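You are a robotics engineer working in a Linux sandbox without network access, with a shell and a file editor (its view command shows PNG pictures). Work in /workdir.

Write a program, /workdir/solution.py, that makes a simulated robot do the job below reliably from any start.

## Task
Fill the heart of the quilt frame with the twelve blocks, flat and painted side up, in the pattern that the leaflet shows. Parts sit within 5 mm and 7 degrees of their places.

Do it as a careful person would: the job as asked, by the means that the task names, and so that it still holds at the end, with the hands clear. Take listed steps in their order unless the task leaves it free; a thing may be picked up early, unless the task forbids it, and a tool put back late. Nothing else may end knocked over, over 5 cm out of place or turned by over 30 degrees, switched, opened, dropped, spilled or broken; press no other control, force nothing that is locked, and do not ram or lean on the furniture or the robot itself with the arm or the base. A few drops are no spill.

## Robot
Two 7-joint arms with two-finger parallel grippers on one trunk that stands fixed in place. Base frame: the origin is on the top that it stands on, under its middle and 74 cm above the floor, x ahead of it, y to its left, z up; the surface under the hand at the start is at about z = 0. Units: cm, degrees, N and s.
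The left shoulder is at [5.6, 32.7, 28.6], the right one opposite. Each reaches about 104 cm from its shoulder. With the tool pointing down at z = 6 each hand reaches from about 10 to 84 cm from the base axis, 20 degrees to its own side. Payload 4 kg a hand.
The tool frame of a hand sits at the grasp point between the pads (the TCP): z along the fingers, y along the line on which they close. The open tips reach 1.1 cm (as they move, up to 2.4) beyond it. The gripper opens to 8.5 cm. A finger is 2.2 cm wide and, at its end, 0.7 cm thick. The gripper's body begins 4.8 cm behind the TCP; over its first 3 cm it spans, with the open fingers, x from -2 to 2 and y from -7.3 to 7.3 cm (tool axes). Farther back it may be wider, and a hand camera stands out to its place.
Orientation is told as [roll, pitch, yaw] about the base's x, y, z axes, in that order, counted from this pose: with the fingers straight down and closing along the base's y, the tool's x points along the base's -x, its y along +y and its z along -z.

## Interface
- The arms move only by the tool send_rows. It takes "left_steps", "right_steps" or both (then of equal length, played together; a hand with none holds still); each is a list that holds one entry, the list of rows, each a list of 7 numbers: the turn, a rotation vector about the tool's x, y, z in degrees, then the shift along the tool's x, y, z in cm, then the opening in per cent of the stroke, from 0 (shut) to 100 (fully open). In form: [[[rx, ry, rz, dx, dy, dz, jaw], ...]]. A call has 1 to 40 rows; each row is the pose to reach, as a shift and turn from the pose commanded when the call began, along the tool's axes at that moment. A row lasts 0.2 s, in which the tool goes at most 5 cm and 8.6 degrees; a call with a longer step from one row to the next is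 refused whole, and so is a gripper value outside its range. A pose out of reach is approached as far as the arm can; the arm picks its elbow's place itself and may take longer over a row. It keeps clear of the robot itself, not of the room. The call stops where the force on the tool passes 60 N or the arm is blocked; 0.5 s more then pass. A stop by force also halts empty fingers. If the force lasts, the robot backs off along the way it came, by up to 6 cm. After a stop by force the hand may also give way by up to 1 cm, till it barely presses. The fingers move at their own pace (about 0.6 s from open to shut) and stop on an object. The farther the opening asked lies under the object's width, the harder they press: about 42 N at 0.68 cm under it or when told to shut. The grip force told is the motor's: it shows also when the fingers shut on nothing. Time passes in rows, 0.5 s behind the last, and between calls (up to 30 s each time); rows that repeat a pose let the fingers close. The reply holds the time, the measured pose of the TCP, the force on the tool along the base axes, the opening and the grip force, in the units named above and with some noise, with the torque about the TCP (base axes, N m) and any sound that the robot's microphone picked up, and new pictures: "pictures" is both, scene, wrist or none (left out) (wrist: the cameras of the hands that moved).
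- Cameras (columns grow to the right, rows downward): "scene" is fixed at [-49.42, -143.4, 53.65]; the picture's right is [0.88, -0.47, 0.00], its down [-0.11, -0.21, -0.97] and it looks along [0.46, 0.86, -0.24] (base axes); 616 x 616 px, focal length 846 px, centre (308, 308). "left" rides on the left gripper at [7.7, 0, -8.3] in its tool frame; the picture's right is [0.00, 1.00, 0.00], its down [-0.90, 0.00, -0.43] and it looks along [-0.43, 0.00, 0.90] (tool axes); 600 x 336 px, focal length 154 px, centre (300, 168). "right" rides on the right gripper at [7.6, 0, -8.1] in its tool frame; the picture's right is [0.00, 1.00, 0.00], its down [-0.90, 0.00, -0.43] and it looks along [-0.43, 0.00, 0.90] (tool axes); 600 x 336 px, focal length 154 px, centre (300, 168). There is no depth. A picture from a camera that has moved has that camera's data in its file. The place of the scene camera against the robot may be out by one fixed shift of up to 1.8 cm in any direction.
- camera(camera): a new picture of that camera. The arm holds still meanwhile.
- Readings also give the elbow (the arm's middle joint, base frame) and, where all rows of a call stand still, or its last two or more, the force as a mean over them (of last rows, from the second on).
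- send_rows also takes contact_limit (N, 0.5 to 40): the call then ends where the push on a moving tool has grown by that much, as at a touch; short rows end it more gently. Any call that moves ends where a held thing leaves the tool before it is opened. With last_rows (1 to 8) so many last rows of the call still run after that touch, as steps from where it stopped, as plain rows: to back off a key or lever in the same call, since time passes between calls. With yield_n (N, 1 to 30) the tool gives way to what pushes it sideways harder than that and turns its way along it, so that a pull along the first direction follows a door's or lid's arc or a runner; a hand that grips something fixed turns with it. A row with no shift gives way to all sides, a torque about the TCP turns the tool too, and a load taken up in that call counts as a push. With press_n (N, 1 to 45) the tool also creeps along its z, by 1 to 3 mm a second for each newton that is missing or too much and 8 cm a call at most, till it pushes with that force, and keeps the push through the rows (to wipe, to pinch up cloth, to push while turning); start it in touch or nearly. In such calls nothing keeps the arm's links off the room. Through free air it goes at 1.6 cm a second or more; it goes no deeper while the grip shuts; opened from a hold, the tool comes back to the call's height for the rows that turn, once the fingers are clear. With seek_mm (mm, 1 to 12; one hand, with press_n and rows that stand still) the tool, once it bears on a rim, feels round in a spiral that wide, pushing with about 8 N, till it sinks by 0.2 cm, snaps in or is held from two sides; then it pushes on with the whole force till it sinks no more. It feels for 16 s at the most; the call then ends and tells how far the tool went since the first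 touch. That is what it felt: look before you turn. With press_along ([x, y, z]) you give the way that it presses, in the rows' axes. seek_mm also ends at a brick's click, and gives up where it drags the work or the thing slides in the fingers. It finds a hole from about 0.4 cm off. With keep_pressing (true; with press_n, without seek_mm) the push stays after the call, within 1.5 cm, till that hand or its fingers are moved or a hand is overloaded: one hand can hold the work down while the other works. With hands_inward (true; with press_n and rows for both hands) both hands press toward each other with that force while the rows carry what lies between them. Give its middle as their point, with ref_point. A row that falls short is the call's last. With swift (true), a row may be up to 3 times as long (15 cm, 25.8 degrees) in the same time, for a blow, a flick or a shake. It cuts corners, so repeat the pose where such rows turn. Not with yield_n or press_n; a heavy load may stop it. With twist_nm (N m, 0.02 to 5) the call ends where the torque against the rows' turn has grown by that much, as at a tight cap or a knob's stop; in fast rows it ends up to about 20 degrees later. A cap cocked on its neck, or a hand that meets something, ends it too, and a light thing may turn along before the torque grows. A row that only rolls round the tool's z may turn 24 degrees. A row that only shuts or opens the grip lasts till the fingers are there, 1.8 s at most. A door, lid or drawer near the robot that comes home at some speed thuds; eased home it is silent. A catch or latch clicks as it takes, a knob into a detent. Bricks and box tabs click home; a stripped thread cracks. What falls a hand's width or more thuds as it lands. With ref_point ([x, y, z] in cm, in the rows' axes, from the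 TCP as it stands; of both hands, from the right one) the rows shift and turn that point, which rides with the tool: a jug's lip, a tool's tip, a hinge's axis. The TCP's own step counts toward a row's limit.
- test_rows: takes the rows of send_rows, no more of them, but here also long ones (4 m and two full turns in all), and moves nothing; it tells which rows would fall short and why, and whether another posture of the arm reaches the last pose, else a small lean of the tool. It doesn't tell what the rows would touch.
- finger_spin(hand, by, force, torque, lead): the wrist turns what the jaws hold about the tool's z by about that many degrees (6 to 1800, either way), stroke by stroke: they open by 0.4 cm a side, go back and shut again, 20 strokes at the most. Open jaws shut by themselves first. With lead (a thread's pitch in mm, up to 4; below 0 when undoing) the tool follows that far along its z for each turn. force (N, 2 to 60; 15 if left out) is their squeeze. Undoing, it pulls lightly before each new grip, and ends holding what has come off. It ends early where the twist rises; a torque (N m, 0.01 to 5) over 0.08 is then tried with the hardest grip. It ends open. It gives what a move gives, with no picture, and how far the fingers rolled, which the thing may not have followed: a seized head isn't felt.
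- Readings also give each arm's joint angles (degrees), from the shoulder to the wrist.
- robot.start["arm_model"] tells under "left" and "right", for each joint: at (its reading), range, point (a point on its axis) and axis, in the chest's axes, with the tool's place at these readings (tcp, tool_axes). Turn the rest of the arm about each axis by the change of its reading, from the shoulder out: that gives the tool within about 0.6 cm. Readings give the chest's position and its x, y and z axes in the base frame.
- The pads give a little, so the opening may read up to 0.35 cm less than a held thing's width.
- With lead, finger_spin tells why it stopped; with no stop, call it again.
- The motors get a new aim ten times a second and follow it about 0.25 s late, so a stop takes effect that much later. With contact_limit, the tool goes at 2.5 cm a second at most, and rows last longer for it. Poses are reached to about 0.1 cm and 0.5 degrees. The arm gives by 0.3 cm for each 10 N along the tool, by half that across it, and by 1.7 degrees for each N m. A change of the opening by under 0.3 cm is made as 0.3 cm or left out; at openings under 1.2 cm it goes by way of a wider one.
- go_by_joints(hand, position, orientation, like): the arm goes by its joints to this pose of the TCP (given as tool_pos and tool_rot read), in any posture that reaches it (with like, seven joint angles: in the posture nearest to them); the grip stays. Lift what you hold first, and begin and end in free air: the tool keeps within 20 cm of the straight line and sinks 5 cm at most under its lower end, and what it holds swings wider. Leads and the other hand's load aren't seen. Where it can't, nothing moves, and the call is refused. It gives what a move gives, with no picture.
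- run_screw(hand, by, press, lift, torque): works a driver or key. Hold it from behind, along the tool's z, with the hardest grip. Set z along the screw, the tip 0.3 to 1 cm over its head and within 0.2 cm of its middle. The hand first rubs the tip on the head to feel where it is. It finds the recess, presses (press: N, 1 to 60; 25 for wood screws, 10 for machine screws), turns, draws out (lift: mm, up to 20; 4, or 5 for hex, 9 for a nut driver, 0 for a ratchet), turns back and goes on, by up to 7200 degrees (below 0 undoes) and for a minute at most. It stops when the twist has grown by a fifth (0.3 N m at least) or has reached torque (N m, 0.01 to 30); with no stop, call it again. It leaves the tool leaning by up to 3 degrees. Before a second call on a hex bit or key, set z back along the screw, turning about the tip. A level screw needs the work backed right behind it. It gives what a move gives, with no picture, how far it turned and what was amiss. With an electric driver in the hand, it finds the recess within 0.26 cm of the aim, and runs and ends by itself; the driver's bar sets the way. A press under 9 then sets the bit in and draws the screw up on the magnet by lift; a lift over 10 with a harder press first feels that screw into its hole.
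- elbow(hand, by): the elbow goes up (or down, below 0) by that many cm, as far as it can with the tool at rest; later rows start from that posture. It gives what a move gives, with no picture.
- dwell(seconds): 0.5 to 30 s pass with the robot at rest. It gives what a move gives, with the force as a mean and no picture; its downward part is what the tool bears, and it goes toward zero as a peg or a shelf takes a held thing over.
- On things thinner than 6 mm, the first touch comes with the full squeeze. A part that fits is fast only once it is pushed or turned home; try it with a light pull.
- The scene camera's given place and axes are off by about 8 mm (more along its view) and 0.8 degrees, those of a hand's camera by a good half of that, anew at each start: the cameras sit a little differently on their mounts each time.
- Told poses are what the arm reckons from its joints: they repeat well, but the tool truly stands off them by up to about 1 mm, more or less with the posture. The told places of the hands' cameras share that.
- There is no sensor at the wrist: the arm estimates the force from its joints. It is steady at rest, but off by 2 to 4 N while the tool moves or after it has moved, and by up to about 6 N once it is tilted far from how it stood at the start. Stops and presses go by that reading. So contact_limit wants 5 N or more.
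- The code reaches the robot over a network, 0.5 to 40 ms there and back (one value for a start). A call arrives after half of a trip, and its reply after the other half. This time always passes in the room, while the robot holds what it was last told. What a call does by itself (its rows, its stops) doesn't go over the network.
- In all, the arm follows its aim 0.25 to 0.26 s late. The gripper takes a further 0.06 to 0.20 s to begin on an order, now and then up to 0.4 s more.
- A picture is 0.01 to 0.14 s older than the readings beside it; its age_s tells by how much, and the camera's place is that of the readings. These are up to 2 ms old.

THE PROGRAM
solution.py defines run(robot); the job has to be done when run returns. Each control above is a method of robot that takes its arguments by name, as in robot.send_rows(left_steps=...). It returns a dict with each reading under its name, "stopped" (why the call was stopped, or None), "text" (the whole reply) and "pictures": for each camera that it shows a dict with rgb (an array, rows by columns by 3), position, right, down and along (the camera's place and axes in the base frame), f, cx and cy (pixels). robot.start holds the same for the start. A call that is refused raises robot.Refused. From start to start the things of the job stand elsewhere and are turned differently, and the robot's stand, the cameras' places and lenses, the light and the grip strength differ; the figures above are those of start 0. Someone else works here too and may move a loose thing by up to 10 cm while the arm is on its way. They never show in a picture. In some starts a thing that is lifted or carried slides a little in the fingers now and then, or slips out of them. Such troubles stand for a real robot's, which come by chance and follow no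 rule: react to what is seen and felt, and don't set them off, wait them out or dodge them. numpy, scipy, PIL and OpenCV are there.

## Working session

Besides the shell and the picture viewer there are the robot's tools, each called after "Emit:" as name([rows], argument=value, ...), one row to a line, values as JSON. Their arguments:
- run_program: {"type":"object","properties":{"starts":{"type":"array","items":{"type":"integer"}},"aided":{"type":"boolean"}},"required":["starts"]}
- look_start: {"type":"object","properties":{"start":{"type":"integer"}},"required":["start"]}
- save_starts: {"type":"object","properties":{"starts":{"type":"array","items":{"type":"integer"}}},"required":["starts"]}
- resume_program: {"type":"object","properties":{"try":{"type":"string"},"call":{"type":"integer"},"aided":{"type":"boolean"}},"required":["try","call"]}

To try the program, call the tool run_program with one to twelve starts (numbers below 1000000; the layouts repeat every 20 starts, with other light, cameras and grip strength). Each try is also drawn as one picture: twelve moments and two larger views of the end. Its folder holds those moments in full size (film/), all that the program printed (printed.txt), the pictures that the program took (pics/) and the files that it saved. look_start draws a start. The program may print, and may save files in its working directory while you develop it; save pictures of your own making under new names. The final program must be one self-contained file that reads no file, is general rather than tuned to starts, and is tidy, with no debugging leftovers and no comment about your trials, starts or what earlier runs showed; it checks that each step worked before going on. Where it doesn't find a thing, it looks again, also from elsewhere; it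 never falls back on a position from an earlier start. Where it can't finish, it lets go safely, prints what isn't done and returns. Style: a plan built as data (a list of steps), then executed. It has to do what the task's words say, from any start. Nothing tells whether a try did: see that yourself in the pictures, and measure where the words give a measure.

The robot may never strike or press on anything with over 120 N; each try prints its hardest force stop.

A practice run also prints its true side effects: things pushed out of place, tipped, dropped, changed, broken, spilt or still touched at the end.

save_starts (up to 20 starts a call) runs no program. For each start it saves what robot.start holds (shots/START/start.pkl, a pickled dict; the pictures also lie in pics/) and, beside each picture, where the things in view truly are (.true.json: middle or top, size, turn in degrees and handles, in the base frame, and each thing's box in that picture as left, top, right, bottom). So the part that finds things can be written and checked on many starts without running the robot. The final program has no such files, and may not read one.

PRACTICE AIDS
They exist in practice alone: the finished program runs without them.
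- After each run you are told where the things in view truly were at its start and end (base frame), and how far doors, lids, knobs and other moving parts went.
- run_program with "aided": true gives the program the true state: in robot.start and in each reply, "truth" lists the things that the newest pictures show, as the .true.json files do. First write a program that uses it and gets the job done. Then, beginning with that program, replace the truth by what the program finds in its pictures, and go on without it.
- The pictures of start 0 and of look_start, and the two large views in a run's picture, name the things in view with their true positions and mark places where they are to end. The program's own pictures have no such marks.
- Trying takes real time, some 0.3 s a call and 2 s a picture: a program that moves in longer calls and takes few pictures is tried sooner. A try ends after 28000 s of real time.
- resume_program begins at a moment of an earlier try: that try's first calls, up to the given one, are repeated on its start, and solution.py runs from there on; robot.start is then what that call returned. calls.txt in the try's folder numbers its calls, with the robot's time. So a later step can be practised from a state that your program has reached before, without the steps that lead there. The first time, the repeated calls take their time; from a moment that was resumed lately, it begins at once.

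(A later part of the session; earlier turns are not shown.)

```bash
cd /workdir && cat src/d_arm.py src/e_motion.py
```

```text
# ---------------------------------------------------------------- the arms

FINGERTIP = 2.35    # beyond the TCP, at the openings used here
SHUT_FINGERTIP = 2.39
JAW = 0.0852        # the opening for each per cent of the stroke
# Balls that cover an arm: (from joint, to joint, share of the way, shift along the first joint's axis, radius).
LINK_BALLS = np.array(
    [(1, 3, 0.0, s, 5.0) for s in (-2.3, 2.3)] + [(1, 3, t, 0, r) for t, r in ((.2, 5.8), (.35, 5.2), (.5, 4.9), (.65, 5.2), (.8, 5.8))]
    + [(3, 5, 0.0, s, 5.0) for s in (-2.3, 2.3)] + [(3, 5, t, 0, r) for t, r in ((.25, 5.5), (.45, 4.7), (.63, 4.1), (.8, 4.4))]
    + [(5, 6, 0.0, s, 4.1) for s in (-1.8, 1.8)])
# Balls that cover a hand, its camera and its half-open fingers: tool x, y, z and radius.
HAND_BALLS = np.array(
    [(0, 0, -26, 4.5), (0, 0, -22, 4.1), (0, 0, -18, 4.1), (0, 0, -14.5, 4.1), (0, 0, -11, 4.1), (-4, 0, -10, 2.3)]
    + [(x, side * y, z, r) for side in (-1, 1) for x, y, z, r in (
        (8.2, 1.0, -9.7, 2.4), (5.5, 3.0, -15.1, 2.4), (0, 4.2, -7.0, 2.4), (0, 4.4, -3.5, 2.3))]
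    + [(x, side * y, z, r) for side in (-1, 1) for x, y, z, r in ((0, 3.2, -0.6, 1.4), (0, 2.5, 1.3, 1.1))])
RADII = np.r_[LINK_BALLS[:, 4], HAND_BALLS[:, 3]]
UPPER_ARM, BEYOND_FOREARM, BUT_FINGERS = slice(7), slice(13, None), slice(-8)


def twists(matrices):
    """The z, y, z Euler angles of rotation matrices, with the middle one positive."""
    m = matrices
    return np.stack([np.arctan2(m[:, 1, 2], m[:, 0, 2]), np.arccos(np.clip(m[:, 2, 2], -1, 1)),
                     np.arctan2(m[:, 2, 1], -m[:, 2, 0])], 1)


class Chain:
    """The kinematics of one arm, for many postures at once."""

    def __init__(self, model, chest):
        self.at = np.array(model["at"], float)
        self.low, self.high = np.array(model["range"], float).T
        self.points = np.array(model["point"]) + chest
        self.axes = unit(np.array(model["axis"], float))
        self.cross = np.array([np.cross(np.eye(3), axis) for axis in self.axes])
        self.tool = pose(*(np.array(model["tcp"]) + chest))
        self.tool[:3, :3] = Rotation.from_matrix(np.array(model["tool_axes"]).T).as_matrix()
        upright, points, axes = (part[0] for part in self.forward(np.zeros(7)))
        self.upright = upright[:3, :3]
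        self.signs = np.sign(axes[:, 1] + axes[:, 2])
        self.shoulder = np.r_[points[0, :2], points[1, 2]]
        self.upper, self.fore, self.hand = np.diff([*points[[1, 3, 5], 2], upright[2, 3]])
        self.column = np.array([(*self.shoulder[:2], z, 5.2) for z in np.linspace(1, self.shoulder[2] - 5, 6)])

    def forward(self, joints):
        """Tool poses, and a point on each joint's axis with that axis."""
        angle = np.radians(np.atleast_2d(joints) - self.at)[:, :, None, None]
        turns = np.eye(3) + np.sin(angle) * self.cross + (1 - np.cos(angle)) * (self.cross @ self.cross)
        moved = np.tile(np.eye(4), (len(angle), 1, 1))
        points, axes = [], []
        for i in range(7):
            points.append(moved[:, :3, :3] @ self.points[i] + moved[:, :3, 3])
            axes.append(moved[:, :3, :3] @ self.axes[i])
            moved[:, :3, :3] = moved[:, :3, :3] @ turns[:, i]
            moved[:, :3, 3] = points[-1] - moved[:, :3, :3] @ self.points[i]
        return moved @ self.tool, np.stack(points, 1), np.stack(axes, 1)

    def follow(self, joints, goals):
        """The nearest postures that reach the goals, as rows would find them, and which of them do."""
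        joints = np.array(joints, float, ndmin=2)
        for _ in range(5):
            tools, points, axes = self.forward(joints)
            miss = np.c_[goals[..., :3, 3] - tools[:, :3, 3],
                         15 * np.cross(tools[:, :3, :3], goals[..., :3, :3], axis=-2).sum(2)]
            rates = np.concatenate([np.cross(axes, tools[:, None, :3, 3] - points), 30 * axes], 2)
            step = rates @ np.linalg.solve(rates.transpose(0, 2, 1) @ rates + 0.05 * np.eye(6), miss[:, :, None])
            joints += np.clip(np.degrees(step[:, :, 0]), -20, 20)
        return joints, np.linalg.norm(miss, axis=1) < 0.05

    def postures(self, goals, swivels=range(-90, 91, 15)):
        """Postures for each goal, with the elbow swung to either side: the goals' indices and the joints."""
        goals = np.reshape(goals, (-1, 4, 4))
        wrist = goals[:, :3, 3] - self.hand * goals[:, :3, 2] - self.shoulder
        cosine = ((wrist ** 2).sum(1) - self.upper ** 2 - self.fore ** 2) / (2 * self.upper * self.fore)
        which = np.repeat(np.flatnonzero(abs(cosine) < 0.97), len(swivels))
        swivel = np.radians(np.resize(swivels, len(which)))[:, None]
        bend, ahead = np.arccos(cosine[which])[:, None], unit(wrist[which])
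        aside = unit(np.cross([0, 0, 1], ahead))
        hinge = np.cos(swivel) * aside + np.sin(swivel) * np.cross(ahead, aside)
        rise = np.arctan2(self.fore * np.sin(bend), self.upper + self.fore * np.cos(bend))
        links = [np.cos(a) * ahead + np.sin(a) * np.cross(ahead, hinge) for a in (rise, rise - bend)]
        upper, fore = (np.stack([np.cross(hinge, link), hinge, link], 2) for link in links)
        angles = np.degrees(np.c_[twists(upper), bend, twists(fore.transpose(0, 2, 1) @ goals[which, :3, :3] @ self.upright.T)])
        angles = np.r_[angles, angles * [1, -1, 1, 1, 1, 1, 1] + [180, 0, 180, 0, 0, 0, 0]]
        which, joints = np.tile(which, 2), (angles * self.signs + 180) % 360 - 180
        keep = self.slack(joints) > 0
        joints, reached = self.follow(joints[keep], goals[which[keep]])
        reached &= self.slack(joints) > 3
        return which[keep][reached], joints[reached]

    def slack(self, joints):
        """How far the postures are from the nearest joint limit."""
        return np.minimum(joints - self.low, self.high - joints).min(-1)

    def balls(self, joints):
        """The centres of the balls that cover the arm in each posture, and the tool's poses."""
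        tools, points, axes = self.forward(joints)
        first, second = LINK_BALLS[:, :2].T.astype(int)
        share, shift = LINK_BALLS[:, 2:3], LINK_BALLS[:, 3:4]
        links = points[:, first] * (1 - share) + points[:, second] * share + axes[:, first] * shift
        hand = HAND_BALLS[:, :3] @ tools[:, :3, :3].transpose(0, 2, 1) + tools[:, None, :3, 3]
        return np.concatenate([links, hand], 1), tools


def box_distance(points, middle, half):
    beyond = abs(points - middle) - half
    return np.linalg.norm(np.maximum(beyond, 0), axis=-1) + np.minimum(beyond.max(-1), 0)


def ball_distance(centres, balls):
    """From each centre to the nearest surface of the balls (x, y, z, radius)."""
    return (cdist(centres.reshape(-1, 3), balls[:, :3]) - balls[:, 3]).min(1).reshape(centres.shape[:-1])


class Room:
    """The things that the arms have to keep clear of, as the pictures show them."""
    # The rail on the left wall and its two pegs, as boxes (middle, half sizes) from the table's corner.
    RAIL = [((-50, -1, 46), (31, 1, 4.3)), ((-28.6, -5, 46.3), (1.4, 5.5, 1.3)), ((-70.8, -5, 46.3), (1.8, 6, 1.5))]
    MAST_FOOT = ((-1, 0, 5), (9.5, 4.6, 5.5))
    MAST = np.array([(-0.33 * up, 0, 10 + up, 3.0) for up in range(0, 80, 4)])
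    BEHIND = -18        # nothing is known of the room behind this x
    CLUTTER = 2.6       # no loose thing on the table is higher

    def __init__(self):
        self.corner, self.leaflets, self.frame = None, [], None
        self.doubt = 1.0

    def bodies(self):
        """The convex things that can hide a block."""
        frame = [] if self.frame is None else [carried(self.frame, FRAME.corners)]
        return frame + [leaflet_corners(foot) for foot in self.leaflets]

    def distance(self, points):
        """To the walls, the rail, the leaflets and the robot's mast."""
        distances = [(self.corner - points[..., :2]).min(-1), points[..., 0] - self.BEHIND]
        distances += [box_distance(points - np.r_[self.corner, 0], *box) for box in self.RAIL]
        for foot in self.leaflets:
            x, y, z = np.moveaxis(carried(np.linalg.inv(foot), points), -1, 0)
            face = (z * SHEET_LEAN - x * SHEET_HEIGHT) / np.hypot(SHEET_LEAN, SHEET_HEIGHT)
            beyond = np.stack([np.max([face, z - SHEET_HEIGHT, x - SHEET_DEPTH], 0), abs(y) - SHEET_WIDTH / 2], -1)
            distances.append(np.linalg.norm(np.maximum(beyond, 0), axis=-1) + np.minimum(beyond.max(-1), 0))
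        return np.min([np.min(distances, 0) - self.doubt, box_distance(points, *self.MAST_FOOT),
                       ball_distance(points, self.MAST)], 0)

    def height(self, points):
        """Over the things that lie on the table."""
        height = points[..., 2] - self.CLUTTER
        if self.frame is None:
            return height
        return np.minimum(height, box_distance(carried(np.linalg.inv(self.frame), points), 0, [*BORDER[2], RIM]))


MARGIN = 2.0        # to everything, on the way
CRUISE = 5.1        # the hand and its load stay above this level on the way
EFFORT = np.array([1, 1, 0.7, 0.8, 0.4, 0.5, 0.25])
# Detours are sought by shifting the tool and by nudging the joints.
SHIFTS = np.array(list(itertools.product((-6, 0, 6), (-6, 0, 6), (0, 3, 9))))
NUDGES = np.random.default_rng(0).normal(size=(130, 7)) * [35, 16, 35, 14, 0, 0, 0]


def effort(first, second):
    return np.linalg.norm((first - second) * EFFORT, axis=-1)


def swung(joints):
    """How far the elbow is swung to the side."""
    return np.minimum(abs(joints[:, 2]), 180 - abs(joints[:, 2])) * abs(np.sin(np.radians(joints[:, 1])))


def ends_of(tools, load):
    """The corners of the fingertips and of the block between them, for each pose of the tool."""
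    ends = raised(rectangle(1.1, 3.2), FINGERTIP)
    if load:
        ends = np.r_[ends, carried(load.block(np.eye(4)), load.kind.corners)]
    return ends @ tools[:, :3, :3].transpose(0, 2, 1) + tools[:, None, :3, 3]


class Arm:
    """One arm with its hand and camera: where it may go, and the calls that take it there.

    One arm works at a time; the other waits in its home posture.
    """

    def __init__(self, robot, side, room):
        self.robot, self.side, self.room = robot, side, room
        self.chain = Chain(robot.start["arm_model"][side], np.array(robot.start["chest position"]))
        self.other = None
        self.load = None        # the grip on the block in the fingers
        self.jaw = 100.0
        self.note(robot.start)
        self.aim = self.tool    # the pose last commanded
        self.home = self.joints
        self.camera = Camera(between(self.tool, told_place(robot.start["pictures"][side])))
        self.first_view = View(robot.start["pictures"][side], self.camera, self.opening)
        self.stops = self.postures_over(range(12, 60, 10), range(-72, 80, 12), (13, 25))

    # -------- planning

    def postures_over(self, *grid):
        return self.chain.postures([pose(*spot) @ DOWN for spot in itertools.product(*grid)], range(-75, 76, 25))[1]

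    def body(self, joints):
        """Balls (x, y, z, radius) that cover the arm and its column in that posture."""
        return np.r_[self.chain.column, np.c_[self.chain.balls(joints)[0][0], RADII]]

    def clearance(self, joints, others, load=None):
        """For each posture: the least gap to the room and the other balls, and the lowest level of fingers and load."""
        centres, tools = self.chain.balls(joints)
        gaps = np.minimum(self.room.distance(centres), ball_distance(centres, others) - 1) - RADII
        gaps[:, BUT_FINGERS] = np.minimum(gaps, self.room.height(centres) - RADII)[:, BUT_FINGERS]
        hand = centres[:, BEYOND_FOREARM]
        to_upper_arm = (np.linalg.norm(hand[:, :, None] - centres[:, None, UPPER_ARM], axis=-1) - RADII[UPPER_ARM]).min(2)
        own = np.minimum(ball_distance(hand, self.chain.column), to_upper_arm) - RADII[BEYOND_FOREARM]
        ends = ends_of(tools, load)
        beside = np.minimum(self.room.distance(ends), ball_distance(ends, np.r_[others, self.chain.column]))
        return np.c_[gaps, own, beside].min(1), ends[..., 2].min(1)

    def passable(self, firsts, lasts, others, load=None, ends=None):
        """Whether the joints can go straight from the first postures to the last; near the way's ends, less room will do."""
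        firsts, lasts = np.broadcast_arrays(np.atleast_2d(firsts), lasts)
        counts = (effort(firsts, lasts) / 2).astype(int) + 2
        joints = np.concatenate([np.linspace(a, b, n) for a, b, n in zip(firsts, lasts, counts)])
        gaps, levels = self.clearance(joints, others, load)
        least_gap, least_level = MARGIN, CRUISE
        if ends is not None:
            end_gaps, end_levels = self.clearance(ends, others, load)
            least_gap = np.minimum(MARGIN, (end_gaps + 0.03 * effort(joints[:, None], ends)).min(1))
            least_level = min(CRUISE, end_levels.min() - 0.1)
        return np.logical_and.reduceat((gaps > least_gap - 0.2) & (levels > least_level), np.cumsum(counts) - counts)

    def attainable(self, joints):
        """Leave out postures that take a joint nearly all round, or the upper arm through the vertical where that is blocked."""
        upright = self.chain.shoulder + np.outer(np.arange(0, self.chain.upper, 3), [0, 0, 1])
        blocked = self.room.distance(upright).min() < RADII[UPPER_ARM].max() + 1 + MARGIN
        return (abs(joints - self.home)[:, [0, 2]].max(1) < 200) & ~(blocked & (joints[:, 1] * self.joints[1] < 0))

    def working_postures(self):
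        low = self.stops[(swung(self.stops) < 30) & (self.chain.forward(self.stops)[0][:, 2, 3] < 15) & self.attainable(self.stops)]
        return low[self.clearance(low, self.other.chain.column)[0] > MARGIN]

    def choose_home(self):
        """Choose a posture that is little in the other arm's way, and from which this one gets to its work easily."""
        others = self.other.body(self.other.joints)
        y = self.chain.shoulder[1]
        homes = self.postures_over(range(4, 50, 9), y + np.sign(y) * np.arange(-12, 40, 10), (28, 42, 56))
        homes[:, 6] = self.joints[6]
        gap = self.clearance(homes, others)[0]
        homes, gap = (values[(gap > MARGIN) & self.attainable(homes)] for values in (homes, gap))
        needed = self.other.chain.balls(self.other.working_postures())[0][:, ::2]
        crowding = [np.clip(8 - (ball_distance(needed, self.body(home)) - RADII[::2]).min(1), 0, 8).mean() for home in homes]
        costs = 300 * np.array(crowding) + 0.4 * effort(homes, self.joints) + 0.5 * swung(homes) + 8 * np.maximum(5 - gap, 0)
        costs += np.maximum(25 - self.chain.slack(homes), 0)
        best, working = np.argsort(costs)[:40], self.working_postures()
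        for i in best:
            nearest = working[np.argsort(effort(working, homes[i]))[:12]]
            costs[i] -= 120 * np.sqrt(self.passable(homes[i], nearest, self.other.chain.column).mean())
        self.home = next((home for home in homes[np.argsort(costs)[:8]] if self.route(self.joints, home, others)), self.joints)

    def options(self, goals, *onward):
        """The postures at the goals from which rows get on to the onward poses: each one's goal, joints and cost."""
        others = self.other.body(self.other.home)
        which, joints = self.chain.postures(goals)
        gap, slack, later = self.clearance(joints, others)[0], self.chain.slack(joints), joints
        for poses in onward:
            later, reached = self.chain.follow(later, np.reshape(poses, (-1, 4, 4))[which])
            gap = np.where(reached, np.minimum(gap, self.clearance(later, others)[0]), -1)
            slack = np.minimum(slack, self.chain.slack(later))
        cost = 14 * np.maximum(3.5 - gap, 0) ** 2 + 0.4 * np.maximum(18 - slack, 0) ** 2 + 0.3 * swung(joints)
        good = (gap > 0.6) & (slack > 5) & self.attainable(joints)
        return which[good], joints[good], cost[good]

    def route(self, start, goal, others, load=None):
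        """Postures between which the joints can go straight from the start to the goal, or None."""
        def passable(firsts, lasts):
            return self.passable(firsts, lasts, others, load, np.array([start, goal]))

        def first_passable(ways):
            ways = ways[np.argsort(effort(ways[:, 1:], ways[:, :-1]).sum(1))[:200]]
            for some in np.split(ways, range(20, len(ways), 20)):
                for leg in range(ways.shape[1] - 1):
                    some = some[passable(some[:, leg], some[:, leg + 1])] if len(some) else some
                if len(some):
                    return list(some[0, 1:])
            return None

        def free_stops(near, count):
            tool = self.chain.forward(near)[0][0]
            nudged = near + NUDGES
            moved = np.tile(tool, (len(nudged), 1, 1))
            moved[:, :3, 3] = self.chain.forward(nudged)[0][:, :3, 3]
            moved[:len(SHIFTS), :3, 3], nudged[:len(SHIFTS)] = tool[:3, 3] + SHIFTS, near
            beside, reached = self.chain.follow(nudged, moved)
            stops = np.r_[beside[reached], np.c_[self.stops[:, :6], np.full(len(self.stops), near[6])]]
            stops = stops[np.argsort(effort(stops, near))[:4 * count]]
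            return stops[(self.clearance(stops, others, load)[0] > MARGIN) & (self.chain.slack(stops) > 3)][:count]

        def length(way):
            return effort(np.array([start, *way[:-1]]), way).sum()

        if self.clearance(goal, others, load)[0][0] < 0.3:
            return None
        if passable(start, goal)[0]:
            return [goal]
        outs, middles, ins = (free_stops(near, 120) for near in (start, (start + goal) / 2, goal))
        ways = [first_passable(np.array([(start, stop, goal) for stop in np.r_[outs, middles, ins]]).reshape(-1, 3, 7))]
        if len(outs) and len(ins) and not (ways[0] and length(ways[0]) < 1.3 * effort(start, goal) + 20):
            pairs = itertools.product(outs[passable(start, outs)], ins[passable(goal, ins)])
            ways.append(first_passable(np.array([(start, *pair, goal) for pair in pairs]).reshape(-1, 4, 7)))
        return min((way for way in ways if way), key=length, default=None)

    def legs(self, start, goal):
        """The straight way of the joints between two postures, in parts along which the tool goes nearly straight too."""
        path = self.chain.forward(np.linspace(start, goal, 13))[0][:, :3, 3]
        bulge = np.linalg.norm(path - np.linspace(path[0], path[-1], 13), axis=1).max()
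        if bulge < 12 and path[:, 2].min() > path[[0, -1], 2].min() - 3:
            return [goal]
        return self.legs(start, (start + goal) / 2) + self.legs((start + goal) / 2, goal)

    def reaches(self, goal):
        """Whether rows can take the tool to a goal nearby."""
        joints, reached = self.chain.follow(self.joints, goal)
        return reached[0] and self.chain.slack(joints)[0] > 1 and self.clearance(joints, self.other.body(self.other.joints))[0][0] > -0.5

    # -------- moving

    def note(self, reply):
        self.joints = np.array(reply[f"{self.side}_joint angles"], float)
        self.tool = pose(*reply[f"{self.side}_tool_pos"], *reply[f"{self.side}_tool_rot"]) @ DOWN
        self.opening = reply[f"{self.side}_gripper_width"]

    def look(self):
        view = View(self.robot.camera(camera=self.side)["pictures"][self.side], self.camera, self.opening)
        self.tool = view.tool
        return view

    def order(self, goal, control, arguments):
        """Call a control that takes the tool to the goal; tell why it stopped early, or None.

        The robot may report a lost block only in the call after the one whose readings showed it; that call is made again.
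        """
        for _ in range(2):
            try:
                reply = control(**arguments())
            except self.robot.Refused as refusal:
                raise NoWay(f"the {self.side} arm refuses a move: {refusal}") from None
            self.note(reply)
            stopped = reply["stopped"]
            self.aim = self.tool if stopped else goal
            if self.load and self.opening < self.load.width - 0.45:
                lost, self.load = self.load, None
                raise Slipped(lost.kind, lost.block(self.tool)[:2, 3])
            if not (stopped and "left the tool" in stopped):
                break
        return stopped

    def go_home(self):
        if effort(self.joints, self.home) > 12:
            self.go(self.home)

    def travel(self, goal):
        """Go to a posture through free air, once the other arm is out of the way."""
        self.other.go_home()
        self.go(goal)

    def go(self, goal):
        self.rise()
        way = self.route(self.joints, goal, self.other.body(self.other.joints), self.load)
        if not way:
            raise NoWay(f"the {self.side} arm finds no free way")
        for joints in [joints for leg in zip([self.joints, *way], way) for joints in self.legs(*leg)]:
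            aim = self.chain.forward(joints)[0][0]
            place = numbers(aim @ DOWN).tolist()
            arguments = dict(hand=self.side, position=place[:3], orientation=place[3:], like=joints.tolist())
            if stopped := self.order(aim, self.robot.go_by_joints, lambda: arguments):
                raise Trouble(stopped)

    def rise(self, spare=0.6):
        """Lift the fingers and their load to where they pass over everything on the table."""
        lack = CRUISE + spare - ends_of(self.aim[None], self.load)[..., 2].min()
        if lack > 0.5 and (stopped := self.steer(lifted(self.aim, lack), step=1.5)):
            raise Trouble(stopped)

    def steer(self, *goals, step=2.0, rest=0, **limits):
        """Take the tool along straight lines through the goals; tell why it stopped early, or None."""
        def arguments():
            rows = [np.zeros(6)]
            for goal in goals:
                move = between(self.aim, goal)
                row = np.r_[Rotation.from_matrix(move[:3, :3]).as_rotvec(degrees=True), move[:3, 3]]
                count = int(max(np.linalg.norm((row - rows[-1])[:3]) / 5, np.linalg.norm((row - rows[-1])[3:]) / step)) + 1
                rows += list(np.linspace(rows[-1], row, count + 1)[1:])
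            return {f"{self.side}_steps": [[[*row.tolist(), self.jaw] for row in rows[1:] + rows[-1:] * rest]], **limits}

        return self.order(goals[-1], self.robot.send_rows, arguments)

    def set_opening(self, opening):
        """Open or shut the fingers where the hand stands."""
        jaw = float(np.clip(opening / JAW, 0, 100))
        if jaw != self.jaw:
            self.jaw = jaw
            self.steer(self.aim, rest=3)
```

```bash
cd /workdir && cat src/f_grips.py src/g_survey.py
```

```text
# ---------------------------------------------------------------- how to take a block and where to let it go

BITE = 0.55         # the fingers take only the top of a block, so that they stay above its neighbours in the frame
SPARE = 1.4         # the fingers open this much wider than a block
TILTS = {0: 0, 10: 20, -10: 28, 20: 50, -20: 85, 30: 120, -30: 220, 42: 260}     # the hand's lean and its cost
LAYING_TILTS = (0, 10, -10, 20, -20, 30)


@dataclass(eq=False)
class Grip:
    kind: Kind
    place: np.ndarray       # of the tool, in the block's axes
    width: float
    cost: float

    def block(self, tool):
        return tool @ np.linalg.inv(self.place)

    def low(self, block):
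        return block @ self.place

    def high(self, block):
        return lifted(block @ self.place, max(CRUISE + 0.6 - self.kind.lowest(block), 3))

    @property
    def bite(self):
        """How far the fingertips reach under the painted face."""
        return -carried(self.place, raised(rectangle(1.1, 1), FINGERTIP))[:, 2].min()

    def fits(self, block, relief):
        """Whether the open fingers stay above the things beside the block."""
        across = self.width / 2 + np.linspace(0.1, SPARE / 2 + 0.9, 5)
        tips = carried(self.low(block), np.array(list(itertools.product(
            np.linspace(-1.1, 1.1, 6), np.r_[across, -across], (FINGERTIP, FINGERTIP - 1.5)))))
        return (tips[:, 2] > relief.level(tips) + 0.05).all()


def grips_of(kind, tilts=TILTS):
    """The ways to take a flat block across its width, with the hand leaning along its length."""
    grips = []
    shifts = (0, -2, 2) if np.sort(abs(kind.outline[:, 0]))[0] > 3.2 else (0,)
    for yaw, shift, tilt in itertools.product(range(0, 360, 90 if len(kind.turns) == 4 else 180), shifts, tilts):
        side = 1 if tilt >= 0 else -1
        lowest_corner = pose(yaw=yaw) @ pose(shift + side * 1.1 * np.exp(-abs(tilt) / 20), 0, -BITE, pitch=tilt)
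        grips.append(Grip(kind, lowest_corner @ pose(-side * 1.1, 0, FINGERTIP) @ DOWN, kind.width, TILTS[tilt] + 15 * abs(shift)))
    return grips


def any_grips_of(kind, block):
    """The ways to take a block by any two opposite faces, however it lies."""
    pairs = [(np.eye(4), kind.width), (pose(roll=90), THICK)] + [(pose(yaw=90), kind.width)] * (len(kind.turns) == 4)
    grips = []
    for (axes, width), pitch, yaw, depth in itertools.product(pairs, range(0, 360, 15), (0, 180), (1.3, 0.9, 0.5)):
        towards = pose(z=-THICK / 2) @ axes @ pose(pitch=pitch) @ pose(yaw=yaw)
        surface = (1 / abs(towards[:3, 2] / [abs(kind.outline[:, 0]).min(), kind.width / 2, THICK / 2]).max())
        place = towards @ pose(z=surface - depth + FINGERTIP) @ DOWN
        lean = slope(block @ place @ DOWN)
        if lean < 70 and surface < 2.4:
            grips.append(Grip(kind, place, width, 0.03 * lean ** 2 + 60 * abs(depth - 0.95)))
    return grips


def attitudes_of(kind, block):
    """The ways to stand a block on the table that leave it nearer to flat than it lies, each with a cost."""
    leans = [pose()] + [pose(**{axis: side * lean}) for axis in ("roll", "pitch") for side in (1, -1) for lean in (25, 45, 60, 75, 90)]
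    leans = [lean for lean in leans if slope(lean) < max(slope(block) - 35, 1)]
    return [(lifted(lean, -kind.lowest(lean)), 0.12 * slope(lean) ** 2) for lean in leans]


@dataclass(eq=False)
class Move:
    """One arm takes a block with one grip, from a posture over it to a posture over the target."""
    arm: Arm
    grip: Grip
    target: np.ndarray
    over_source: np.ndarray
    over_target: np.ndarray
    cost: float

    def has_way(self):
        arm, others = self.arm, self.arm.other.body(self.arm.other.home)
        return arm.route(arm.joints, self.over_source, others) and arm.route(self.over_source, self.over_target, others, self.grip)


def moves_of(arms, grips, source, targets, extra_costs=None):
    """The ways to bring a block from the source to one of the targets with one of the grips, the easiest first."""
    moves = []
    for arm in arms:
        taken, over_source, source_cost = arm.options([g.high(source) for g in grips], [g.low(source) for g in grips])
        source_cost = source_cost + 0.15 * effort(over_source, arm.joints)
        pairs = [(i, j) for i in np.unique(taken) for j, target in enumerate(targets) if slope(grips[i].low(target) @ DOWN) < 65]
        left, over_target, target_cost = arm.options([grips[i].high(targets[j]) for i, j in pairs], [grips[i].low(targets[j]) for i, j in pairs])
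        for pair in np.unique(left):
            i, j = pairs[pair]
            firsts, lasts = over_source[taken == i], over_target[left == pair]
            costs = source_cost[taken == i, None] + target_cost[left == pair] + 0.5 * effort(firsts[:, None], lasts)
            a, b = np.unravel_index(np.argmin(costs), costs.shape)
            cost = costs[a, b] + grips[i].cost + (extra_costs[j] if extra_costs else 0)
            moves.append(Move(arm, grips[i], targets[j], firsts[a], lasts[b], cost))
    return sorted(moves, key=lambda move: move.cost)


def touching(point, tool):
    """The pose, turned like the tool, in which the shut fingertips rest on a level face around the point."""
    tips = raised(rectangle(1.1, 0.7), SHUT_FINGERTIP) @ tool[:3, :3].T
    bearing = np.average(tips, 0, np.exp((tips[:, 2].min() - tips[:, 2]) / 0.1))
    return pose(*(point - [*bearing[:2], tips[:, 2].min()] - tool[:3, 3])) @ tool


def way_in(slot, laid, eagerness):
    """Two places in the frame: where a block sinks clear of the laid blocks, and where it then sinks clear of the rim.

    The laid blocks stand higher than the rim, so between the two the block can push them aside. With more eagerness
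    it keeps farther from both.
    """
    shifts = np.stack(np.meshgrid(*[np.linspace(-0.9, 0.9, 91)] * 2), -1).reshape(-1, 2)
    off, outline = np.linalg.norm(shifts, axis=1), slot.kind.lying(slot.place)
    to_blocks, to_rim = (np.min([separation(outline, other, shifts) for other in others] + [np.ones(len(shifts))], 0)
                         for others in (laid, sides_of(HEART)[..., :2]))
    first = np.minimum(to_blocks, 0.45 * eagerness) - 0.2 * off
    second = np.minimum(to_rim, 0.25 * eagerness) - 0.25 * off + 0.15 * np.minimum(to_blocks, 0.05)
    return [pose(*shifts[np.argmax(score)]) @ slot.place for score in (first, second)]


# ---------------------------------------------------------------- what lies where

@dataclass(eq=False)
class Block:
    """A block that lies flat on the table."""
    kind: Kind
    place: np.ndarray
    grain: float = np.inf       # of the picture that showed it


@dataclass(eq=False)
class Stray:
    """A block that may lie anyhow near a spot."""
    kind: Kind
    spot: np.ndarray


class Survey:
    """What is known of the table, and the looking that keeps it up to date."""

    def __init__(self, room, arms):
        self.room, self.arms = room, arms
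        self.overviews = [arm.first_view for arm in arms]
        self.loose = []
        self.strays = []
        self.laid = {}          # for each filled slot, its block's place in the frame
        self.bare = np.zeros(MAP.shape[:2], bool)       # where the table has been seen bare

    def look_at(self, spot, height, arms, earlier=()):
        """Take a picture from above a spot, if possible with the hand turned otherwise than for the earlier ones."""
        ways = np.array(list(itertools.product(range(0, 360, 45), (-10, -2, 6, 14), (-16, -8, 0, 8, 16))))
        goals = [pose(*spot, height, yaw=yaw) @ pose(ahead, aside) @ DOWN for yaw, ahead, aside in ways]
        askew = 0.8 * (ways[:, 1] - 4) ** 2 + 0.4 * ways[:, 2] ** 2
        for view in earlier:
            askew += 8 * np.maximum(80 - abs((ways[:, 0] - numbers(view.tool @ DOWN)[5] + 180) % 360 - 180), 0)
        choices = []
        for arm in arms:
            which, joints, costs = arm.options(goals)
            choices += zip(costs + askew[which] + 0.4 * effort(joints, arm.joints), itertools.repeat(arm), joints)
        for _, arm, joints in sorted(choices, key=lambda choice: choice[0])[:60:10]:
            with suppress(NoWay):
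                arm.travel(joints)
                return arm.look()
        raise NoWay("no hand gets over that spot")

    # -------- the room and the cameras

    def find_furniture(self, views):
        self.room.corner = find_corner(views)
        self.room.leaflets = find_leaflets(views, self.room.corner)
        if self.room.frame is None:
            self.room.frame = find_frame(views, self.room.bodies())
        trace("room", self.room.corner, [numbers(l)[[0, 1, 5]] for l in self.room.leaflets], None if self.room.frame is None else numbers(self.room.frame)[[0, 1, 5]], len(self.loose))

    def size_up_room(self):
        """Find the walls, the leaflets and the frame, and a place for each arm to wait in."""
        self.find_furniture(self.overviews)
        for arm in self.arms:
            arm.choose_home()

    def calibrate_camera(self, arm):
        """Look at the same things from several sides, and work out how the hand's camera sits on its mount."""
        base = arm.chain.shoulder[:2]
        middle = np.array([35.0, 0.0]) if self.room.frame is None else self.room.frame[:2, 3]
        outward = unit(middle - base)
        reach = np.clip(np.linalg.norm(middle - base) - 6, 36, 52)
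        views = []
        for farther, aside, height in ((-10, 0, 21), (2, 11, 16), (2, -11, 16), (8, 0, 19), (-8, -12, 15), (-8, 12, 15), (14, 8, 17)):
            with suppress(NoWay):
                views.append(self.look_at(base + outward * (reach + farther) + outward[::-1] * [-aside, aside], height, [arm], views[-2:]))
                self.overviews.append(views[-1])
                self.find_furniture(self.overviews)
                if len(views) >= 3 and all([self.refine_camera(arm, views) for _ in range(3)][1:]):
                    return
        raise Trouble(f"the {arm.side} camera's pictures don't agree")

    def refine_camera(self, arm, views):
        sightings = [seen for view in views for seen in find_blocks(view, self.room.bodies())]
        for view in views if self.room.frame is not None else []:
            if apart(view.eye, self.room.frame) < 35:
                seen = fit(view, FRAME, self.room.frame, (1, 1, 1, 1, 1, 3), view.hidden(self.room.bodies()[1:]), WIDE)
                if seen.agreement > 0.7 and seen.edges.sought > 60:
                    seen.place = level(seen.place, 0)
                    sightings.append(seen)
        groups = gather(sightings, 2.2 if arm.camera.calibrated else 3.5)
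        doubt = calibrate(arm.camera, groups)
        arm.camera.calibrated = doubt.max() < 0.15
        for group in groups:
            if group[0].shape is FRAME:
                self.room.frame = group[0].place
        trace("calibrated", arm.side, numbers(arm.camera.error), doubt, [(g[0].shape is FRAME, len(g)) for g in groups if g[0].shape is FRAME], len(groups))
        return arm.camera.calibrated

    def take_stock(self):
        """Go through the pictures again with the calibrated cameras."""
        self.room.doubt = 0.2
        self.size_up_room()
        if all(self.sight_frame(view) is None for view in reversed(self.overviews)):
            self.find_frame_again()
        for view in self.overviews:
            self.take_in(view)

    # -------- the frame and the blocks in it

    def leaflets(self):
        return [leaflet_corners(foot) for foot in self.room.leaflets]

    def loads(self):
        return [carried(arm.load.block(arm.tool), arm.load.kind.corners) for arm in self.arms if arm.load]

    def sight_frame(self, view):
        """The frame's pose as this picture has it, which takes out what the arm is off by in this posture; or None."""
        if self.room.frame is None:
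            return None
        laid = [carried(self.room.frame @ place, slot.kind.corners) for slot, place in self.laid.items()]
        hidden = view.hidden(self.leaflets() + self.loads() + laid)
        for reaches in (NEAR, WIDE):
            seen = fit(view, FRAME, self.room.frame, (0.5, 0.5, 0.1, 0.1, 0.1, 2), hidden, reaches)
            trace("frame", numbers(between(self.room.frame, seen.place)), "doubt", seen.doubt[[0, 1, 5]], "agree %.2f" % seen.agreement, seen.edges.sought)
            if seen.agreement > 0.65 and seen.doubt[:2].max() < 0.05:
                self.room.frame = level(seen.place, 0)
                return seen.place
        return None

    def find_frame_again(self):
        """Look for the frame from higher up, around where it last was."""
        near = np.array([35.0, 0.0]) if self.room.frame is None else self.room.frame[:2, 3]
        views = []
        for shift in ((0, 0), (0, 10), (0, -10), (-10, 0), (0, 35), (0, -35), (0, 60)):
            with suppress(NoWay):
                views.append(self.look_at(near + shift, 20, self.arms, views[-1:]))
                if (frame := find_frame(views, self.leaflets() + self.loads())) is not None:
                    self.room.frame = frame
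                if self.sight_frame(views[-1]) is not None:
                    return
        raise Trouble("the frame is not to be seen")

    def check_laid(self, view, frame):
        """Measure the blocks in the frame and take those that lie amiss for strays; give the slots that are seen to be right."""
        hidden, right = view.hidden(self.loads()), []
        for slot, place in list(self.laid.items()):
            seen = fit(view, slot.kind, frame @ place, (0.15, 0.15, 0.02, 0.05, 0.05, 2), hidden, (2.5, 1.5))
            if seen.grain > 0.16 or seen.edges.sought < 20:
                continue
            new = level(between(frame, seen.place), FLOOR + THICK)
            trace("   laid", slot.name, (numbers(new) - numbers(slot.place))[[0, 1]], "yaw %.1f" % numbers(between(slot.place, new))[5], "change", (numbers(new) - numbers(place))[[0, 1, 5]], "agree %.2f" % seen.agreement, seen.edges.sought, "doubt %.3f" % seen.doubt[:2].max())
            if seen.agreement > 0.7 and seen.doubt[:2].max() < 0.04:
                self.laid[slot] = new
                right.append(slot)
            if seen.agreement < 0.45 or not slot.holds(self.laid[slot]):
                self.distrust(slot)
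        return [slot for slot in right if slot in self.laid]

    def distrust(self, slot):
        trace("DISTRUST", slot.name)
        self.strays.append(Stray(slot.kind, (self.room.frame @ self.laid.pop(slot))[:2, 3]))

    def inspect(self):
        """Look at the heart from several sides till every block has been seen to lie right; tell whether all do."""
        unseen, views = set(SLOTS), []
        while unseen and len(views) < 5 and not self.strays:
            spot = np.mean([(self.room.frame @ slot.place)[:2, 3] for slot in unseen], 0)
            views.append(self.look_at(spot, 13, self.arms, views[-2:]))
            if (frame := self.sight_frame(views[-1])) is None:
                self.find_frame_again()
            else:
                unseen -= set(self.check_laid(views[-1], frame))
        for slot in unseen if not self.strays else ():
            self.distrust(slot)
        return not self.strays

    # -------- the blocks on the table

    def take_in(self, view):
        """Bring the list of loose blocks and the map of the bare table up to date."""
        bodies = self.room.bodies() + self.loads()
        self.bare |= view.chart("table", 0, bodies) > 0.5
        table = view.colours["table"] & ~view.hidden(bodies)

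        def gone(block):
            column, row = np.round(view.pixels(block.place[:3, 3])).astype(int)
            patch = table[max(row - 1, 0):max(row + 2, 0), max(column - 1, 0):max(column + 2, 0)]
            return view.grain(block.place[:3, 3]) < 0.3 and patch.sum() > 7

        self.loose = [block for block in self.loose if not gone(block)]
        for seen in find_blocks(view, bodies):
            known = [block for block in self.loose if apart(block.place, seen.place) < 2.2]
            if all(seen.grain < 1.3 * block.grain or apart(block.place, seen.place) > 1 for block in known):
                self.loose = [block for block in self.loose if block not in known] + [Block(seen.shape, seen.place, seen.grain)]

    def look_again(self, arm, block):
        """Look at a block from over it; give it as it now lies, or None if it is no longer there as it was."""
        view = arm.look()
        self.take_in(view)
        kind, hidden = block.kind, view.hidden(self.room.bodies())
        found = [other for other in self.loose if other.kind is kind and apart(other.place, block.place) < 1.2]
        self.loose = [other for other in self.loose if other not in found]
        guess = kind.like(found[0].place, block.place) if found else block.place
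        seen = fit(view, kind, guess, (0.3, 0.3, 0.02, 0.01, 0.01, 4), hidden)
        change = numbers(between(block.place, seen.place))
        trace("block", kind.name, numbers(seen.place)[[0, 1, 5]], "off", change[[0, 1, 5]], "agree %.2f" % seen.agreement, seen.edges.sought, "doubt", seen.doubt[[0, 1, 5]])
        if seen.agreement < 0.65 or seen.doubt[:2].max() > 0.12:
            self.strays.append(Stray(kind, block.place[:2, 3]))
            return None
        self.loose.append(Block(kind, level(seen.place, THICK), seen.grain))
        return self.loose[-1] if abs(change[5]) < 8 else None

    def work_area(self):
        """The cells of the map where blocks may lie."""
        beyond = MAP - self.room.corner
        area = (beyond[..., 0] > -80) & (beyond[..., 1] > -105) & (beyond.max(-1) < 0)
        return area & (self.room.distance(raised(MAP, 1.0)) > 0) & (self.room.height(raised(MAP, 3.0)) > 0)

    def find(self, kind):
        """The loose blocks of that kind; if none is known, look wherever the table hasn't been seen bare."""
        passed = np.zeros(MAP.shape[:2], bool)
        for count in range(14):
            if blocks := [block for block in self.loose if block.kind is kind]:
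                return blocks
            unknown = self.work_area() & ~self.bare & ~passed
            spot = MAP.reshape(-1, 2)[np.argmax(cv2.GaussianBlur(unknown.astype(np.float32), (0, 0), 5 / CELL) * unknown)]
            passed |= np.linalg.norm(MAP - spot, axis=-1) < 11
            trace("search", kind.name, spot)
            with suppress(NoWay):
                self.take_in(self.look_at(spot, 17 + count % 3 * 2, self.arms))
        self.bare[:] = False
        raise Trouble(f"no {kind.name} block is to be seen")

    def relief(self, without=None):
        """The frame and the blocks that are known to lie flat."""
        frame = self.room.frame
        prisms = [(block.kind.lying(block.place), THICK, block.kind.colour, "wood") for block in self.loose if block is not without]
        prisms += [(carried(frame, raised(BORDER, 0))[:, :2], RIM, "dark", "dark"), (carried(frame, raised(HEART, 0))[:, :2], FLOOR, "wood", "wood")]
        return Relief(prisms + [(slot.kind.lying(frame @ place), FLOOR + THICK, slot.kind.colour, "wood") for slot, place in self.laid.items()])

    def free_spots(self, radius, near, count):
        """Spots of bare table in the open, where both arms get to if possible, the handiest first."""
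        free = self.bare & self.work_area() & (self.relief().level(MAP) == 0)
        for stray in self.strays:
            free &= np.linalg.norm(MAP - stray.spot, axis=-1) > 5
        width = cv2.distanceTransform(free.astype(np.uint8), cv2.DIST_L2, 5) * CELL
        costs = 0.3 * np.linalg.norm(MAP - near, axis=-1) + 4 * np.maximum(14 - self.room.distance(raised(MAP, 12.0)), 0)
        for arm in self.arms:
            costs += np.maximum(abs(np.linalg.norm(MAP - arm.chain.shoulder[:2], axis=-1) - 48) - 16, 0)
        costs = np.where(width > radius, costs + 3 * np.maximum(radius + 3 - width, 0), np.inf)
        spots = []
        while len(spots) < count and np.isfinite(costs.min()):
            spots.append(MAP.reshape(-1, 2)[np.argmin(costs)])
            costs[np.linalg.norm(MAP - spots[-1], axis=-1) < 8] = np.inf
        return spots

    def locate(self, stray):
        """Look at a stray from several sides; give its pose, or None if it lies flat on the table or is not there."""
        kind, views = stray.kind, []

        def refined(guess, bodies):
            sightings = fit_in_all(views, kind, guess, (0.5, 0.5, 0.5, 8, 8, 8), [view.hidden(bodies) for view in views], (5, 3, 1.5))
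            shares = sorted(seen.agreement for seen in sightings)
            trace("   refined", numbers(guess), numbers(sightings[0].place), np.array(shares), sightings[0].doubt)
            return sightings[0].place if shares[-2] > 0.65 and sightings[0].doubt[:3].max() < 0.1 else None

        def flat(place):
            return place is not None and slope(place) < 5 and abs(place[2, 3] - THICK) < 0.35

        def doubtful(block):
            return block.kind is kind and np.linalg.norm(block.place[:2, 3] - stray.spot) < STRAY_RANGE

        for height in (15, 16, 14):
            views.append(self.look_at(stray.spot, height, self.arms, views))
            if np.linalg.norm(stray.spot - self.room.frame[:2, 3]) < 20:
                self.sight_frame(views[-1])
            self.take_in(views[-1])
            if len(views) > 1:
                self.loose = [block for block in self.loose if not doubtful(block) or flat(refined(block.place, self.room.bodies()))]
                if sum(thing.kind is kind for thing in [*self.loose, *self.laid]) >= sum(slot.kind is kind for slot in SLOTS):
                    return None
        rough = find_stray(kind, stray.spot, views, self.relief(), self.leaflets())
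        if rough is None:
            return None
        place = refined(rough, self.leaflets()) if slope(rough) < 50 else None
        if flat(place):
            self.loose.append(Block(kind, level(place, THICK)))
            return None
        return rough if place is None else place
```

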